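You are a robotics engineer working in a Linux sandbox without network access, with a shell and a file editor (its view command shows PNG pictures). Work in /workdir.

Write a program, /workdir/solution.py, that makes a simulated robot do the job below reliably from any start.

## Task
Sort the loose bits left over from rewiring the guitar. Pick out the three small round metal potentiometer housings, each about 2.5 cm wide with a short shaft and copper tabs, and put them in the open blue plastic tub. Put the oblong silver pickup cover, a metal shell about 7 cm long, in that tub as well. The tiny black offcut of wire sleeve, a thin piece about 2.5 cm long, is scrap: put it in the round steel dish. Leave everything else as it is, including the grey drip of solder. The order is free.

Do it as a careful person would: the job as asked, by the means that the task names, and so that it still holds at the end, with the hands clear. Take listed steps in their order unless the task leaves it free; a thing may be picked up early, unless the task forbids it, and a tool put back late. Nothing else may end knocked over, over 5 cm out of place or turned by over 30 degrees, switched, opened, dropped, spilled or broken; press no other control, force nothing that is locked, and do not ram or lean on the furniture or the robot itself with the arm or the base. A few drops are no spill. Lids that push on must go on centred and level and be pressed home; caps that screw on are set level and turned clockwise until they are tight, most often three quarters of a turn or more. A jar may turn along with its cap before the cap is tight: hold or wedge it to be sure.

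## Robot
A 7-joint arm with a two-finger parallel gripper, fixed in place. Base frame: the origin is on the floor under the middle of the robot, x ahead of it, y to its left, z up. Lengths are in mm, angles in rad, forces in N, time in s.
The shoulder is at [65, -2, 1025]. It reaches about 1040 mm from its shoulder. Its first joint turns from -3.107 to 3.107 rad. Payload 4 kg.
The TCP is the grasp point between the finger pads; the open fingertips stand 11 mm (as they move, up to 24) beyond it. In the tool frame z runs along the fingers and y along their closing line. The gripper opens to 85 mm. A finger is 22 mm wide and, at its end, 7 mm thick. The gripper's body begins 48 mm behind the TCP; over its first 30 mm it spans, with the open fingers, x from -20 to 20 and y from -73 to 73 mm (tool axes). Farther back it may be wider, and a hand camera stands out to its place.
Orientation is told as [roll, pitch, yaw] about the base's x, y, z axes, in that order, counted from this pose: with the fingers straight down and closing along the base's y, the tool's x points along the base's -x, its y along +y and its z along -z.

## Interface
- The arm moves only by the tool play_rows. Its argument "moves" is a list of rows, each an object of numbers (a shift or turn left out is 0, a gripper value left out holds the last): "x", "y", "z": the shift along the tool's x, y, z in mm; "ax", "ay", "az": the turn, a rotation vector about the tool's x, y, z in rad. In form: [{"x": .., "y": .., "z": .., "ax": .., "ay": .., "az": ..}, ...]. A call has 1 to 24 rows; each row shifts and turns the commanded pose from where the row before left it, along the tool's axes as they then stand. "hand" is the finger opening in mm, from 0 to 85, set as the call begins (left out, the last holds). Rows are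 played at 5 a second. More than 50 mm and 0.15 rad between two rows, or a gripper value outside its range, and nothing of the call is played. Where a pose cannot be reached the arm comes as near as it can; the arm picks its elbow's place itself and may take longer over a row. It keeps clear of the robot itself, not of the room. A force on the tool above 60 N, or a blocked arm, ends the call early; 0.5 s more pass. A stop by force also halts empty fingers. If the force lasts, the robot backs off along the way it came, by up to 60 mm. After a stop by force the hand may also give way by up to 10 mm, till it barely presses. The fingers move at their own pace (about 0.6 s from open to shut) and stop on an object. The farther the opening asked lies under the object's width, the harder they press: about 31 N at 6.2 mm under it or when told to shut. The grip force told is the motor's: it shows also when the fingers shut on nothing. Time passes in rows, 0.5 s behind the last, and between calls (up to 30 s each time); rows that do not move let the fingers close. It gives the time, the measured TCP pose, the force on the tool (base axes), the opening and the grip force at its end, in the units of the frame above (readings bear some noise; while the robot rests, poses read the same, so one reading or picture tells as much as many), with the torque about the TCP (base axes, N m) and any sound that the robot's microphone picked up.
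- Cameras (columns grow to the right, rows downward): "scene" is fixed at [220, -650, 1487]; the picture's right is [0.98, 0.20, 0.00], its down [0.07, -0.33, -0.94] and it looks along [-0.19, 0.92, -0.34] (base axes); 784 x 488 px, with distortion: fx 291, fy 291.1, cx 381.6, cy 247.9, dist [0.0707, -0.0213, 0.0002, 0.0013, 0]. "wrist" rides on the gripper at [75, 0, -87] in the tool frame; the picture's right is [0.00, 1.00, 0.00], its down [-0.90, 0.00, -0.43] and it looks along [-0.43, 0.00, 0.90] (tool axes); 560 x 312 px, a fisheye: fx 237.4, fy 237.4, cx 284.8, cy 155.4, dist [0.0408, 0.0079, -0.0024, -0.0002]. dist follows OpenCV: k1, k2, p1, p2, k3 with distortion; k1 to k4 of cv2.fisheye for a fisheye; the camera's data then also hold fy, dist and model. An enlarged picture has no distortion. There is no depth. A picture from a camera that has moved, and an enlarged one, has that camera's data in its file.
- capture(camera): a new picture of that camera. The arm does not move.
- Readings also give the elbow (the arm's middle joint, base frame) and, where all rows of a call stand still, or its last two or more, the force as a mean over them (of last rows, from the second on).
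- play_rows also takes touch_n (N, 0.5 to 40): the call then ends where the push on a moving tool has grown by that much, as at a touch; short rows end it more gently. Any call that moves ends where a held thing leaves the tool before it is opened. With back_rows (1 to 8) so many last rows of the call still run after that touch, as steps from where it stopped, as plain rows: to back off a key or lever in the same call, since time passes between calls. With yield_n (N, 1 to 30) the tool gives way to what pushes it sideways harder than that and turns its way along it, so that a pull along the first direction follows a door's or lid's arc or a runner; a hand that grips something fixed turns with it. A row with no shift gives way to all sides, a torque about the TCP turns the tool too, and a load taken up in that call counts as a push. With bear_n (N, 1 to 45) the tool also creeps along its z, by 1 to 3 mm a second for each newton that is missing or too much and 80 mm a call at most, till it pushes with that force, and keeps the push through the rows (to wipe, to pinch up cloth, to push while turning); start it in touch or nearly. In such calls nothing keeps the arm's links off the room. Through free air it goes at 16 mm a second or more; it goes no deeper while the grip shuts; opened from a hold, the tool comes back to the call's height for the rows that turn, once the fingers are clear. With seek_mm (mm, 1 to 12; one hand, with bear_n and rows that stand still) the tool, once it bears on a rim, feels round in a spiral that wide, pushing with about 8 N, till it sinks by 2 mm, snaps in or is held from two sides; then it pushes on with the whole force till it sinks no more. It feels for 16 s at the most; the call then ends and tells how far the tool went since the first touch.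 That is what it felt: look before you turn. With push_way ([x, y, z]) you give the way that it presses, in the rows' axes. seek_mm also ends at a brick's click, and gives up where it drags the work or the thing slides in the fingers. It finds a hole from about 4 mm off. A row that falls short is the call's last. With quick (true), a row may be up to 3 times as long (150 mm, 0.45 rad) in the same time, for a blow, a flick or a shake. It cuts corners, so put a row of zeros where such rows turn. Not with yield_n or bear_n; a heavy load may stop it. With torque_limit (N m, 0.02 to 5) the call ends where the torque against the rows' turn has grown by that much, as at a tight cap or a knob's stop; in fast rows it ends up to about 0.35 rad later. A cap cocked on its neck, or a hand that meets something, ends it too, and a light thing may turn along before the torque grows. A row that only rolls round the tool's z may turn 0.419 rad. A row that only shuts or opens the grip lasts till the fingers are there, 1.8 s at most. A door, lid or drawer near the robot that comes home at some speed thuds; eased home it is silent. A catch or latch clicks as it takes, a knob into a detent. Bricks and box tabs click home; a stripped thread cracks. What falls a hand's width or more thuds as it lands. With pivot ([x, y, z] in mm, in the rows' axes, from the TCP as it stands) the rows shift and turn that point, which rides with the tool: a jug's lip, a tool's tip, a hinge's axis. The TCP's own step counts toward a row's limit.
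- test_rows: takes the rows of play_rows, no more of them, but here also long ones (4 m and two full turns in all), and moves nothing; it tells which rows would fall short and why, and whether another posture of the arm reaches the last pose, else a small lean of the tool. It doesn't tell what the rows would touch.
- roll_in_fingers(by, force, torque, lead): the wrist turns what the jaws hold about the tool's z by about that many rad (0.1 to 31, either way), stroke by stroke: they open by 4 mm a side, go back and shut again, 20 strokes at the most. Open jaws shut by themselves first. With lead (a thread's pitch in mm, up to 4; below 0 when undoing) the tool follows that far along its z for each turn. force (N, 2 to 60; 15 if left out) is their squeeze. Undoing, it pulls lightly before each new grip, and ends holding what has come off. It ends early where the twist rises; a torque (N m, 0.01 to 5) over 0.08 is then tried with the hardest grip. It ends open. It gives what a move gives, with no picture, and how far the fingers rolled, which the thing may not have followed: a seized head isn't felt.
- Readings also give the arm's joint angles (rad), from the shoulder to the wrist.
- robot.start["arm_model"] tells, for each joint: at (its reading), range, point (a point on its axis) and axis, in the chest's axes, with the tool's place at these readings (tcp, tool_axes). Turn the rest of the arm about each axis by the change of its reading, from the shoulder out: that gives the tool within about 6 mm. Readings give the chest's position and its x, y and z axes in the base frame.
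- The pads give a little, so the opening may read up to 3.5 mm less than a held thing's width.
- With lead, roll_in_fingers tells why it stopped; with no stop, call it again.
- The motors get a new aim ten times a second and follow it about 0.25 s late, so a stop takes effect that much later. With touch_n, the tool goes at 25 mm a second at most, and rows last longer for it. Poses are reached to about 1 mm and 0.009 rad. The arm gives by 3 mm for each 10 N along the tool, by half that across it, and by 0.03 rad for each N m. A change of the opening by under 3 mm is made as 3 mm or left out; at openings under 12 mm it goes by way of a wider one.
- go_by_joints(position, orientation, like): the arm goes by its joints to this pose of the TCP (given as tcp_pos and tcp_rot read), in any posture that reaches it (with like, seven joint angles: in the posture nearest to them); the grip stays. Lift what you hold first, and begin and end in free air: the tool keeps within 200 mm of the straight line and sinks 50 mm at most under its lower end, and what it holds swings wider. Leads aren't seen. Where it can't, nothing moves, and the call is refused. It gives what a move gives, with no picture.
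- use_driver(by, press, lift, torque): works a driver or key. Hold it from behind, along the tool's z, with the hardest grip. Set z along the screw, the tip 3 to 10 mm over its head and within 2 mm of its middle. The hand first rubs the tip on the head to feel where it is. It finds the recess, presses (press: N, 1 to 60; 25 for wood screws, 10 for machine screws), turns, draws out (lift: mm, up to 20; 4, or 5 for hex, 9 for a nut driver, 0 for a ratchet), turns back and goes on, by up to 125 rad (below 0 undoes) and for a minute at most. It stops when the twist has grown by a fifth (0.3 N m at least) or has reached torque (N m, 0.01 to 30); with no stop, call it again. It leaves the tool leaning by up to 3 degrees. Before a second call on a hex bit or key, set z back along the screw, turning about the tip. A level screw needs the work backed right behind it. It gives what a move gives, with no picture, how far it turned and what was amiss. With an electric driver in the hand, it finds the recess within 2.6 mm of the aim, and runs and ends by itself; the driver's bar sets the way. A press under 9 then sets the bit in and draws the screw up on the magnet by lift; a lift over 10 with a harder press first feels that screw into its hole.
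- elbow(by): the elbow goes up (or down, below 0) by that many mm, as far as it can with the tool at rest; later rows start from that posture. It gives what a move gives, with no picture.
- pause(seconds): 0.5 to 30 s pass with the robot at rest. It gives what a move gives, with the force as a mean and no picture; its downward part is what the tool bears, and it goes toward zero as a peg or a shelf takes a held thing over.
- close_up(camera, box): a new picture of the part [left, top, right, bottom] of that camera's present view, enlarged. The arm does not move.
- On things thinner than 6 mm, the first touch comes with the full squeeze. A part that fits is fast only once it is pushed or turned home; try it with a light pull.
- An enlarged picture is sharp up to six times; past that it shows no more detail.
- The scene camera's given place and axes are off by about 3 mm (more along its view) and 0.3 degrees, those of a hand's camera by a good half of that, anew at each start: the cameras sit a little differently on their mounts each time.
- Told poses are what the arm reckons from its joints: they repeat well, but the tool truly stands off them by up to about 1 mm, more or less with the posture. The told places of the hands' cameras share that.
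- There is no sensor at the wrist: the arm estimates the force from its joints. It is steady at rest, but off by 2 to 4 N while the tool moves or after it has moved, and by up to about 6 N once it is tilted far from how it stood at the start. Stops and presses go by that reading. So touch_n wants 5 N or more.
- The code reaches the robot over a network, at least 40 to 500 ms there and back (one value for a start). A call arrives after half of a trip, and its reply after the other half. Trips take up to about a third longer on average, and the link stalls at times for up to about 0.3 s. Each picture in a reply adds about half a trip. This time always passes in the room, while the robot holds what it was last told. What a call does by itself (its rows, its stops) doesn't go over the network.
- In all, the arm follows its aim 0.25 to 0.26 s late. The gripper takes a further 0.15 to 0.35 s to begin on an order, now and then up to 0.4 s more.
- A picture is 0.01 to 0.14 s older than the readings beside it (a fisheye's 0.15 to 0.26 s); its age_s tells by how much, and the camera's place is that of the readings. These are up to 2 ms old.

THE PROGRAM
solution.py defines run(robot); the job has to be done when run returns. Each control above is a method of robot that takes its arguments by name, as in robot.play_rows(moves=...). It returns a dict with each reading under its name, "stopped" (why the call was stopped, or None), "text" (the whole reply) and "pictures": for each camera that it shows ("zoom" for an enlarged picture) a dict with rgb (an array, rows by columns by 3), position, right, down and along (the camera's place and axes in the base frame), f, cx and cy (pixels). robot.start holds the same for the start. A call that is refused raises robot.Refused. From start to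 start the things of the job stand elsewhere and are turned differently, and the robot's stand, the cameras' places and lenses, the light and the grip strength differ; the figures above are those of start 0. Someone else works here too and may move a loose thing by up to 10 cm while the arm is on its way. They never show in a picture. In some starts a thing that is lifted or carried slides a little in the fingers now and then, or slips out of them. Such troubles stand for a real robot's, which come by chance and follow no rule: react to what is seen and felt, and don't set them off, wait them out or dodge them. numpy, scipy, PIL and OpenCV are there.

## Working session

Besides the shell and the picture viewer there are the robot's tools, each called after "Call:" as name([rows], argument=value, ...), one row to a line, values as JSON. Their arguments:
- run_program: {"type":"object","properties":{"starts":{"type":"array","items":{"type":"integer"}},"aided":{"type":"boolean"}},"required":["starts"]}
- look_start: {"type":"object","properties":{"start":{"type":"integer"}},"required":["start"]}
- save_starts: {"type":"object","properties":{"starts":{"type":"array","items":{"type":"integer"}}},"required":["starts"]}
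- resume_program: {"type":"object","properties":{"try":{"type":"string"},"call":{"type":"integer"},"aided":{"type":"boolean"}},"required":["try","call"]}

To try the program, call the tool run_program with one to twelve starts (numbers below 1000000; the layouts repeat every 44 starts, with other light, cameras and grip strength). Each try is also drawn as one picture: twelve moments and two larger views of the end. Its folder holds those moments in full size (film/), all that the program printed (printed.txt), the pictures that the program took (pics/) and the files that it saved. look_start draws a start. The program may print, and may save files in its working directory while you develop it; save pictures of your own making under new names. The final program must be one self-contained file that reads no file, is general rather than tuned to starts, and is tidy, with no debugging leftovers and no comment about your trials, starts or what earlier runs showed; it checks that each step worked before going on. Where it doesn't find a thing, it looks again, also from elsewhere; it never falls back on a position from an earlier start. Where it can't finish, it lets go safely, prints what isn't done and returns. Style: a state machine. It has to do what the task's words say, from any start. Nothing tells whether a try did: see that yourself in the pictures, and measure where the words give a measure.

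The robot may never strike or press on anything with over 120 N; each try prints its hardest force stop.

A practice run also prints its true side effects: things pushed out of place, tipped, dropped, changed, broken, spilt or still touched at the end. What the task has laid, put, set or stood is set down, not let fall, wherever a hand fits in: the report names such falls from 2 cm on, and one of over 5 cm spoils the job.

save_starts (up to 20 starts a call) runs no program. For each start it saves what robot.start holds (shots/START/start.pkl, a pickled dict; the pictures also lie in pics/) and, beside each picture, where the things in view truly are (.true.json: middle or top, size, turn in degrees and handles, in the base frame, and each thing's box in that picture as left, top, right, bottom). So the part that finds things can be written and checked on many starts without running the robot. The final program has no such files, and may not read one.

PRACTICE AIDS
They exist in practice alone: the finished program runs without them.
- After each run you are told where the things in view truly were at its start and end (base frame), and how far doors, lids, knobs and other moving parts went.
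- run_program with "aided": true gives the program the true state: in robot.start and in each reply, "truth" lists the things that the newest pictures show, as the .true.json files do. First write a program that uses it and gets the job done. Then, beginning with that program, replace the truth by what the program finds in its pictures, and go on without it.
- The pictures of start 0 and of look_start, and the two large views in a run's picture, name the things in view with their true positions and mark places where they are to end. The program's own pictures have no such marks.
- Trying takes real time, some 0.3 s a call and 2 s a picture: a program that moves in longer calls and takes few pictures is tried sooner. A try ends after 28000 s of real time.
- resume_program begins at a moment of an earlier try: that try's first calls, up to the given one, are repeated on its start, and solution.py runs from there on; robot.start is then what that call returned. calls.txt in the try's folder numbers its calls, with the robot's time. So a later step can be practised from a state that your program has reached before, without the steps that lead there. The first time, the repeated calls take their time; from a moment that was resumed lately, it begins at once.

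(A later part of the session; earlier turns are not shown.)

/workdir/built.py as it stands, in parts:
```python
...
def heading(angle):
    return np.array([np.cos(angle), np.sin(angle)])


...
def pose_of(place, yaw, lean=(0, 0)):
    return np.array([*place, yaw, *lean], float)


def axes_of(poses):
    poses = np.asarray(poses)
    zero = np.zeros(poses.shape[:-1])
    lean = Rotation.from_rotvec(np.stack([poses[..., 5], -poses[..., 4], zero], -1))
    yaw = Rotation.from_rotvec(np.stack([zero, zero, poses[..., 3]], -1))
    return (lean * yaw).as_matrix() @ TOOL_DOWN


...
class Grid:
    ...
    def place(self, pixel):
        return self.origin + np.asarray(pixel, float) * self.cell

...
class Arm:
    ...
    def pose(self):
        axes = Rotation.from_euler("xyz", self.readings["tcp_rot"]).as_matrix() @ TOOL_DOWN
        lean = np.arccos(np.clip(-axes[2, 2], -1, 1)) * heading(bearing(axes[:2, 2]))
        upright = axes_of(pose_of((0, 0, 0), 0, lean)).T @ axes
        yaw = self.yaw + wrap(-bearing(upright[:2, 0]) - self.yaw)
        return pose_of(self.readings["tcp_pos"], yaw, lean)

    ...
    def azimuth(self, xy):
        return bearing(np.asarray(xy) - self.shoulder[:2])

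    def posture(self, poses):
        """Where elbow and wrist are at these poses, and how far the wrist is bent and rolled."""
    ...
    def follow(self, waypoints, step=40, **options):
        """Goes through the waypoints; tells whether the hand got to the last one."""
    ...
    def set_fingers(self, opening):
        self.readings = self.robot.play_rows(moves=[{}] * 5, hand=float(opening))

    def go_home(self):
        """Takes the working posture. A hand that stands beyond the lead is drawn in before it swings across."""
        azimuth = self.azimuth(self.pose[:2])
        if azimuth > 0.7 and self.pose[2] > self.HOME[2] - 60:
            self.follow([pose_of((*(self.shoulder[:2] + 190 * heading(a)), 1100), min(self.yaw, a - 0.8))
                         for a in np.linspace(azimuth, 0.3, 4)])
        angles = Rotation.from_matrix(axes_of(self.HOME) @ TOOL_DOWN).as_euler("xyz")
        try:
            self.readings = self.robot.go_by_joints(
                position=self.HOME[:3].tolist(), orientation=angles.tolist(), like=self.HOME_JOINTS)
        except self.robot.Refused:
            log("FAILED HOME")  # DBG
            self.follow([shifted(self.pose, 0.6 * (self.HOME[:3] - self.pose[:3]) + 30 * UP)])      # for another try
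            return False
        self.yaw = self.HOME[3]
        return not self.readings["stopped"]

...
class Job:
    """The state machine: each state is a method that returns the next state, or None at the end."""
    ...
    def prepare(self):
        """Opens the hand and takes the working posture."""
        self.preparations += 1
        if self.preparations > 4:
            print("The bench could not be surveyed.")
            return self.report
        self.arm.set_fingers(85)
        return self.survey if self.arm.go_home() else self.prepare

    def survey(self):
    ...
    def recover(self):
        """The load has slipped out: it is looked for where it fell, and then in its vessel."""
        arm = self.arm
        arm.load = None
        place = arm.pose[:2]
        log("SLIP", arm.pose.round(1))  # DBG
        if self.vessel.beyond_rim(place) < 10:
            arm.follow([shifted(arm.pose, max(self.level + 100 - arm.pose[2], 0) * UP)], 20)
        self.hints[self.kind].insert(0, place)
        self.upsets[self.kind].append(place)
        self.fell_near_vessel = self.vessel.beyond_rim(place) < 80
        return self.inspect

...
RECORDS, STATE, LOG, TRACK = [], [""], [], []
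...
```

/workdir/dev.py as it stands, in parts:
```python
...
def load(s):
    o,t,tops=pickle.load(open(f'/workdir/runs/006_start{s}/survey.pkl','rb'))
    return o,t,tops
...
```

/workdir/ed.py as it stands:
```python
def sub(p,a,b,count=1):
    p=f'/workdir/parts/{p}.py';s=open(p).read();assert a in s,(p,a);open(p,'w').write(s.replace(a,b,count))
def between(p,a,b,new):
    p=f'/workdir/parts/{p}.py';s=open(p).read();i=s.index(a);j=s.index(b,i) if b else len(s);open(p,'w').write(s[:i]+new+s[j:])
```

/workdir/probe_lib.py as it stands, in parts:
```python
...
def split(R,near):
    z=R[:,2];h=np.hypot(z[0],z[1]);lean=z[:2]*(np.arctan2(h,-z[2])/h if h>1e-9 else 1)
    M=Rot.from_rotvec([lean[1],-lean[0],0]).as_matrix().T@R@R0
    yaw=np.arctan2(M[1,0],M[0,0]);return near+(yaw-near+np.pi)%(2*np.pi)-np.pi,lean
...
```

View /workdir/m1.png

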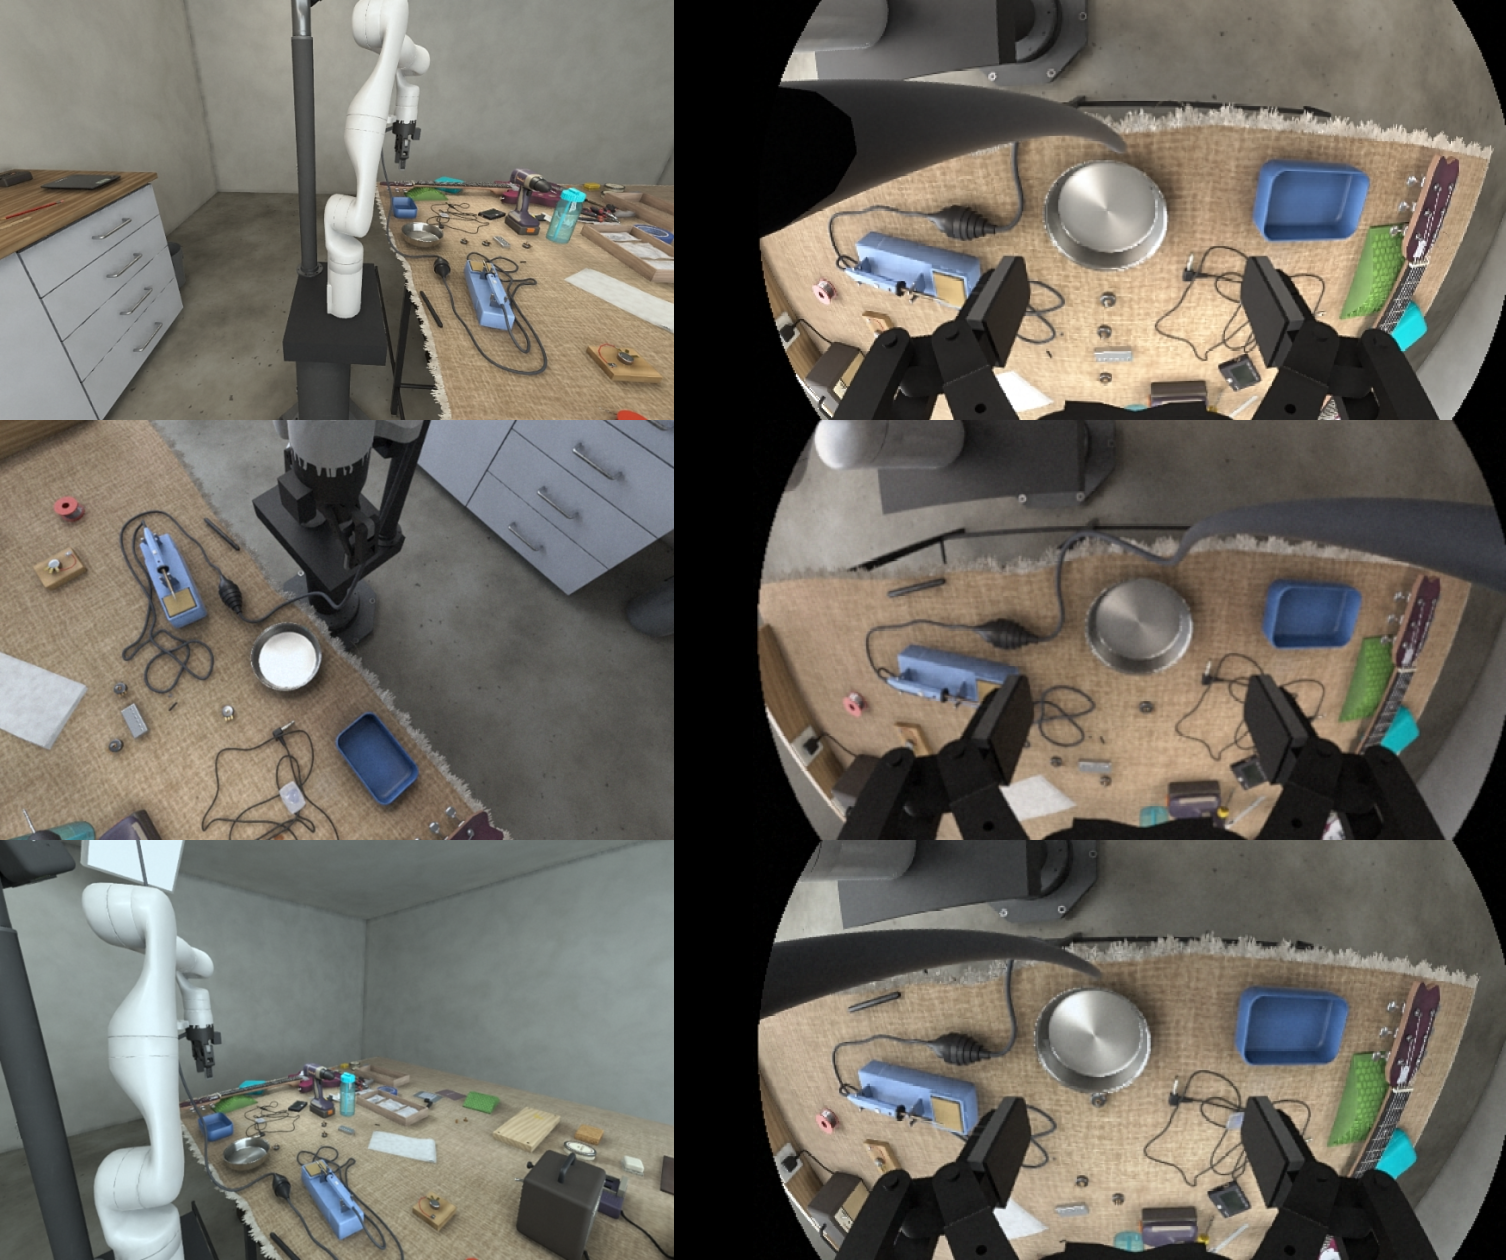

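Call:
save_starts(starts=[44,88,1001,1013,1027,1038,2025,2031,2040,2050,3000,3011,3020,4005,4016,4030,5020,5033,5040,6000])

```text
shots/44: start.pkl, pics/000_scene.true.json, pics/000_wrist.true.json
shots/88: start.pkl, pics/000_scene.true.json, pics/000_wrist.true.json
shots/1001: start.pkl, pics/000_scene.true.json, pics/000_wrist.true.json
shots/1013: start.pkl, pics/000_scene.true.json, pics/000_wrist.true.json
shots/1027: start.pkl, pics/000_scene.true.json, pics/000_wrist.true.json
shots/1038: start.pkl, pics/000_scene.true.json, pics/000_wrist.true.json
shots/2025: start.pkl, pics/000_scene.true.json, pics/000_wrist.true.json
shots/2031: start.pkl, pics/000_scene.true.json, pics/000_wrist.true.json
shots/2040: start.pkl, pics/000_scene.true.json, pics/000_wrist.true.json
shots/2050: start.pkl, pics/000_scene.true.json, pics/000_wrist.true.json
shots/3000: start.pkl, pics/000_scene.true.json, pics/000_wrist.true.json
start 3011: the simulator could not run this start; take another
start 3020: the simulator could not run this start; take another
shots/4005: start.pkl, pics/000_scene.true.json, pics/000_wrist.true.json
shots/4016: start.pkl, pics/000_scene.true.json, pics/000_wrist.true.json
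shots/4030: start.pkl, pics/000_scene.true.json, pics/000_wrist.true.json
shots/5020: start.pkl, pics/000_scene.true.json, pics/000_wrist.true.json
shots/5033: start.pkl, pics/000_scene.true.json, pics/000_wrist.true.json
shots/5040: start.pkl, pics/000_scene.true.json, pics/000_wrist.true.json
shots/6000: start.pkl, pics/000_scene.true.json, pics/000_wrist.true.json
```

```bash
cd /workdir && python3 -c "
print([n%44 for n in [44, 88, 1001, 1013, 1027, 1038, 2025, 2031, 2040, 2050, 3000, 3011, 3020, 4005, 4016, 4030, 5020, 5033, 5040, 6000]])
import random; random.seed(6)
for k in range(3): print([random.choice([l for l in range(34) if l!=29])+44*random.randrange(2,20000) for _ in range(20)])"
```

```text
[0, 0, 33, 1, 15, 26, 1, 7, 16, 26, 8, 19, 28, 1, 12, 26, 4, 17, 24, 16]
[699385, 53168, 209968, 538107, 31656, 704897, 597004, 278306, 879664, 612397, 134353, 591163, 641976, 284334, 140730, 848674, 519652, 279388, 830401, 41085]
[353167, 438883, 849530, 129367, 757405, 168532, 450313, 547680, 321231, 861308, 752897, 272184, 24650, 804253, 540207, 760432, 416968, 704756, 267303, 856399]
[138493, 353788, 869753, 644848, 110332, 679079, 589883, 277117, 650865, 248280, 31593, 362171, 270491, 724916, 475096, 592036, 699934, 868753, 690039, 205116]
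```

Call:
save_starts(starts=[699385,53168,209968,538107,31656,704897,597004,278306,879664,612397,134353,591163,641976,284334,140730,848674,519652,279388,830401,41085])

```text
shots/699385: start.pkl, pics/000_scene.true.json, pics/000_wrist.true.json
shots/53168: start.pkl, pics/000_scene.true.json, pics/000_wrist.true.json
start 209968: the simulator could not run this start; take another
shots/538107: start.pkl, pics/000_scene.true.json, pics/000_wrist.true.json
shots/31656: start.pkl, pics/000_scene.true.json, pics/000_wrist.true.json
shots/704897: start.pkl, pics/000_scene.true.json, pics/000_wrist.true.json
shots/597004: start.pkl, pics/000_scene.true.json, pics/000_wrist.true.json
shots/278306: start.pkl, pics/000_scene.true.json, pics/000_wrist.true.json
shots/879664: start.pkl, pics/000_scene.true.json, pics/000_wrist.true.json
shots/612397: start.pkl, pics/000_scene.true.json, pics/000_wrist.true.json
shots/134353: start.pkl, pics/000_scene.true.json, pics/000_wrist.true.json
shots/591163: start.pkl, pics/000_scene.true.json, pics/000_wrist.true.json
shots/641976: start.pkl, pics/000_scene.true.json, pics/000_wrist.true.json
shots/284334: start.pkl, pics/000_scene.true.json, pics/000_wrist.true.json
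start 140730: the simulator could not run this start; take another
shots/848674: start.pkl, pics/000_scene.true.json, pics/000_wrist.true.json
shots/519652: start.pkl, pics/000_scene.true.json, pics/000_wrist.true.json
shots/279388: start.pkl, pics/000_scene.true.json, pics/000_wrist.true.json
shots/830401: start.pkl, pics/000_scene.true.json, pics/000_wrist.true.json
shots/41085: start.pkl, pics/000_scene.true.json, pics/000_wrist.true.json
```

Call:
save_starts(starts=[353167,438883,849530,129367,757405,168532,450313,547680,321231,861308,752897,272184,24650,804253,540207,760432,416968,704756,267303,856399])

```text
shots/353167: start.pkl, pics/000_scene.true.json, pics/000_wrist.true.json
shots/438883: start.pkl, pics/000_scene.true.json, pics/000_wrist.true.json
shots/849530: start.pkl, pics/000_scene.true.json, pics/000_wrist.true.json
shots/129367: start.pkl, pics/000_scene.true.json, pics/000_wrist.true.json
shots/757405: start.pkl, pics/000_scene.true.json, pics/000_wrist.true.json
shots/168532: start.pkl, pics/000_scene.true.json, pics/000_wrist.true.json
shots/450313: start.pkl, pics/000_scene.true.json, pics/000_wrist.true.json
shots/547680: start.pkl, pics/000_scene.true.json, pics/000_wrist.true.json
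shots/321231: start.pkl, pics/000_scene.true.json, pics/000_wrist.true.json
shots/861308: start.pkl, pics/000_scene.true.json, pics/000_wrist.true.json
shots/752897: start.pkl, pics/000_scene.true.json, pics/000_wrist.true.json
shots/272184: start.pkl, pics/000_scene.true.json, pics/000_wrist.true.json
shots/24650: start.pkl, pics/000_scene.true.json, pics/000_wrist.true.json
shots/804253: start.pkl, pics/000_scene.true.json, pics/000_wrist.true.json
shots/540207: start.pkl, pics/000_scene.true.json, pics/000_wrist.true.json
shots/760432: start.pkl, pics/000_scene.true.json, pics/000_wrist.true.json
shots/416968: start.pkl, pics/000_scene.true.json, pics/000_wrist.true.json
shots/704756: start.pkl, pics/000_scene.true.json, pics/000_wrist.true.json
shots/267303: start.pkl, pics/000_scene.true.json, pics/000_wrist.true.json
shots/856399: start.pkl, pics/000_scene.true.json, pics/000_wrist.true.json
```

Call:
save_starts(starts=[138493,353788,869753,644848,110332,679079,589883,277117,650865,248280,31593,362171,270491,724916,475096,592036,699934,868753,690039,205116])

```text
shots/138493: start.pkl, pics/000_scene.true.json, pics/000_wrist.true.json
shots/353788: start.pkl, pics/000_scene.true.json, pics/000_wrist.true.json
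shots/869753: start.pkl, pics/000_scene.true.json, pics/000_wrist.true.json
shots/644848: start.pkl, pics/000_scene.true.json, pics/000_wrist.true.json
shots/110332: start.pkl, pics/000_scene.true.json, pics/000_wrist.true.json
shots/679079: start.pkl, pics/000_scene.true.json, pics/000_wrist.true.json
shots/589883: start.pkl, pics/000_scene.true.json, pics/000_wrist.true.json
shots/277117: start.pkl, pics/000_scene.true.json, pics/000_wrist.true.json
shots/650865: start.pkl, pics/000_scene.true.json, pics/000_wrist.true.json
shots/248280: start.pkl, pics/000_scene.true.json, pics/000_wrist.true.json
shots/31593: start.pkl, pics/000_scene.true.json, pics/000_wrist.true.json
shots/362171: start.pkl, pics/000_scene.true.json, pics/000_wrist.true.json
shots/270491: start.pkl, pics/000_scene.true.json, pics/000_wrist.true.json
shots/724916: start.pkl, pics/000_scene.true.json, pics/000_wrist.true.json
shots/475096: start.pkl, pics/000_scene.true.json, pics/000_wrist.true.json
shots/592036: start.pkl, pics/000_scene.true.json, pics/000_wrist.true.json
shots/699934: start.pkl, pics/000_scene.true.json, pics/000_wrist.true.json
shots/868753: start.pkl, pics/000_scene.true.json, pics/000_wrist.true.json
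shots/690039: start.pkl, pics/000_scene.true.json, pics/000_wrist.true.json
shots/205116: start.pkl, pics/000_scene.true.json, pics/000_wrist.true.json
```

```bash
cd /workdir && cat > t15.py <<'E'
import pickle,glob,numpy as np,json
rows=[]
for f in glob.glob('shots/*/start.pkl'):
    n=int(f.split('/')[1]); s=pickle.load(open(f,'rb')); p=np.array(s['tcp_pos'])
    T={}
    for c in ('scene','wrist'):
        t=json.load(open(f'shots/{n}/pics/000_{c}.true.json'))
        t=t if isinstance(t,list) else t.get('things',t)
        for x in t: T[x['name']]=x
    d=np.array(T['steel parts dish']['centre'][:2]) if 'steel parts dish' in T else np.array(T['parts tub']['centre'][:2])-[-20,270]
    sh=np.array([65,-2]); lead=d+[-189,29]
    az=np.arctan2(*(p[:2]-sh)[::-1]); r=np.linalg.norm(p[:2]-sh)
    l=lead-sh; side=np.cos(az)*l[1]-np.sin(az)*l[0]; along=np.cos(az)*l[0]+np.sin(az)*l[1]
    rows.append((round(side),n,n%44,p.round().tolist(),np.round(s['tcp_rot'],1).tolist(),round(az,2),round(r),round(along),d.tolist(),T.get('extension socket',{}).get('centre',[0,0])[:2]-d,s['elbow']))
rows.sort(key=lambda r:r[0])
print(len(rows))
for r in rows[:32]: print(*r)
a=np.array([[*r[3],r[5],r[6]] for r in rows]); print(a.min(0),a.max(0)); print({tuple(r[8]) for r in rows})
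E
python3 t15.py
```

```text
112
-33 704897 17 [143.0, 348.0, 1094.0] [0.0, 0.0, 0.0] 1.35 358 295 [350.0, 250.0] [-350. -250.] [75.9, 43.0, 1442.9]
-26 830401 33 [130.0, 353.0, 1098.0] [-0.0, 0.0, -0.0] 1.39 361 392 [350.0, 350.0] [  18. -185.] [75.0, 45.0, 1442.9]
-24 612397 5 [158.0, 431.0, 1056.0] [0.0, 0.0, 0.0] 1.36 443 344 [350.0, 300.0] [-350. -300.] [103.8, 126.8, 1423.0]
-23 168532 12 [160.0, 431.0, 1081.0] [0.0, 0.0, -0.0] 1.36 443 344 [350.0, 300.0] [-350. -300.] [92.1, 125.9, 1425.1]
-20 1027 15 [240.0, 392.0, 1070.0] [0.0, 0.0, 0.0] 1.15 431 316 [400.0, 250.0] [-400. -250.] [117.0, 107.0, 1428.0]
-19 248280 32 [180.0, 423.0, 1072.0] [0.0, 0.0, -0.0] 1.31 440 296 [350.0, 250.0] [-350. -250.] [99.9, 121.8, 1425.1]
-17 0 0 [251.0, 410.0, 1054.0] [0.0, 0.0, 0.0] 1.15 453 316 [400.0, 250.0] [-400. -250.] [129.0, 126.1, 1419.9]
-15 321231 31 [169.0, 428.0, 1037.0] [0.0, 0.0, 0.0] 1.33 442 344 [350.0, 300.0] [-350. -300.] [109.1, 128.1, 1422.9]
-4 279388 32 [200.0, 414.0, 1054.0] [0.0, 0.0, 0.0] 1.26 437 297 [350.0, 250.0] [-350. -250.] [109.0, 119.0, 1425.1]
4 353167 23 [267.0, 374.0, 1023.0] [0.0, 0.0, -0.0] 1.08 427 317 [400.0, 250.0] [  18. -185.] [127.9, 108.0, 1426.0]
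8 804253 21 [159.0, 341.0, 1092.0] [0.0, 0.0, 0.0] 1.3 356 393 [350.0, 350.0] [  18. -185.] [78.0, 40.0, 1442.9]
9 5033 17 [218.0, 404.0, 1065.0] [0.0, 0.0, -0.0] 1.21 434 297 [350.0, 250.0] [-350. -250.] [111.1, 113.0, 1427.0]
11 868753 17 [220.0, 404.0, 1037.0] [-0.0, -0.0, -0.0] 1.21 434 297 [350.0, 250.0] [-350. -250.] [114.0, 119.0, 1424.9]
14 1001 33 [164.0, 339.0, 1121.0] [0.0, 0.0, -0.0] 1.29 355 393 [350.0, 350.0] [  18. -185.] [77.1, 37.1, 1444.0]
16 19 19 [196.0, 321.0, 1101.0] [0.0, 0.0, 0.0] 1.19 348 296 [350.0, 250.0] [  18. -185.] [78.9, 31.1, 1444.1]
25 699385 5 [208.0, 383.0, 1060.0] [0.0, 0.0, -0.0] 1.22 411 344 [350.0, 300.0] [  18. -185.] [103.1, 93.0, 1433.0]
25 3 3 [199.0, 415.0, 1051.0] [0.0, 0.0, 0.0] 1.26 437 392 [350.0, 350.0] [  17. -185.] [109.0, 119.9, 1425.0]
41 4005 1 [259.0, 380.0, 1067.0] [-0.0, 0.0, 0.0] 1.1 428 294 [350.0, 250.0] [  18. -185.] [123.9, 100.9, 1427.7]
45 519652 12 [239.0, 393.0, 1036.0] [0.0, 0.0, 0.0] 1.16 431 342 [350.0, 300.0] [  18. -185.] [116.9, 114.0, 1425.7]
49 20 20 [296.0, 374.0, 1021.0] [0.0, -0.0, -0.0] 1.02 441 358 [400.0, 300.0] [  18. -185.] [140.0, 116.0, 1421.0]
58 547680 12 [242.0, 363.0, 1030.0] [0.0, 0.0, -0.0] 1.12 406 340 [350.0, 300.0] [  18. -185.] [112.1, 92.0, 1432.0]
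61 32 32 [282.0, 363.0, 1102.0] [0.0, 0.0, 0.0] 1.03 425 291 [350.0, 250.0] [-350. -250.] [122.2, 93.0, 1431.0]
63 24650 10 [258.0, 381.0, 1034.0] [0.0, 0.0, 0.0] 1.1 429 339 [350.0, 300.0] [  18. -185.] [124.0, 108.9, 1426.1]
66 272184 0 [330.0, 319.0, 1042.0] [0.0, 0.0, 0.0] 0.88 417 310 [400.0, 250.0] [  18. -185.] [138.0, 84.0, 1430.0]
71 4016 12 [258.0, 360.0, 1118.0] [0.0, 0.0, 0.0] 1.08 410 337 [350.0, 300.0] [  18. -185.] [109.0, 83.0, 1434.0]
71 7 7 [257.0, 357.0, 1079.0] [0.0, 0.0, 0.0] 1.08 407 337 [350.0, 300.0] [  18. -185.] [114.9, 80.0, 1434.0]
76 31593 1 [300.0, 349.0, 1103.0] [0.0, 0.0, -0.0] 0.98 422 287 [350.0, 250.0] [  18. -185.] [121.0, 91.2, 1430.9]
76 592036 16 [253.0, 279.0, 1118.0] [0.0, 0.0, 0.0] 0.98 338 287 [350.0, 250.0] [  18. -185.] [79.0, 16.9, 1445.1]
77 239211 27 [250.0, 386.0, 1051.0] [0.0, 0.0, 0.0] 1.13 430 385 [350.0, 350.0] [  18. -185.] [120.9, 107.0, 1426.9]
79 641436 4 [233.0, 296.0, 1114.0] [0.0, 0.0, 0.0] 1.06 342 336 [350.0, 300.0] [  18. -185.] [80.1, 21.8, 1445.2]
98 450313 17 [323.0, 326.0, 1092.0] [0.0, 0.0, -0.0] 0.9 418 280 [350.0, 250.0] [  18. -185.] [136.9, 75.9, 1431.9]
103 362171 7 [299.0, 350.0, 1036.0] [0.0, 0.0, 0.0] 0.98 422 329 [350.0, 300.0] [  18. -185.] [135.0, 94.0, 1428.0]
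[ 1.300e+02 -1.750e+02  1.018e+03 -4.500e-01  3.380e+02] [ 538.    431.   1126.      1.39  500.  ]
{(350.0, 350.0), (350.0, 250.0), (400.0, 350.0), (400.0, 250.0), (350.0, 300.0), (400.0, 300.0)}
```

```bash
cd /workdir && python3 - <<'E'
from ed import *
between('40_arm','''    def go_home(self):''','''        angles = Rotation.from_matrix(axes_of(self.HOME)''','''    def pass_lead(self):
        """Draws in a hand that may stand beside or beyond the lead, and swings it past on the robot's side.
        The camera is turned outward first, where it can't hook the lead."""
        arc = [(*(self.shoulder[:2] + 180 * heading(a)), 1100) for a in np.linspace(self.azimuth(self.pose[:2]), 0.3, 4)]
        return self.follow([pose_of(place, self.azimuth(place[:2]) - np.pi) for place in (self.pose[:3], *arc)])

    def go_home(self):
        """Takes the working posture."""
''')
sub('60_job','''        self.arm.set_fingers(85)
        return self.survey if self.arm.go_home() else self.prepare
''','''        arm = self.arm
        if arm.azimuth(arm.pose[:2]) > 0.7:
            arm.set_fingers(20)
            arm.pass_lead()
        if not arm.go_home():
            return self.prepare
        arm.set_fingers(85)
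        return self.survey
''')
sub('60_job','''"""Opens the hand and takes the working posture."""''','''"""Takes the working posture, with the hand open."""''')
E
python3 -c "import dev"; cp built.py solution.py; cat >> solution.py <<'E'


def run(robot):
    job = Job(robot)
    s = job.prepare()
    print(s.__name__, job.arm.readings["joint angles"], LOG)
E
```

```text
(no output)
```

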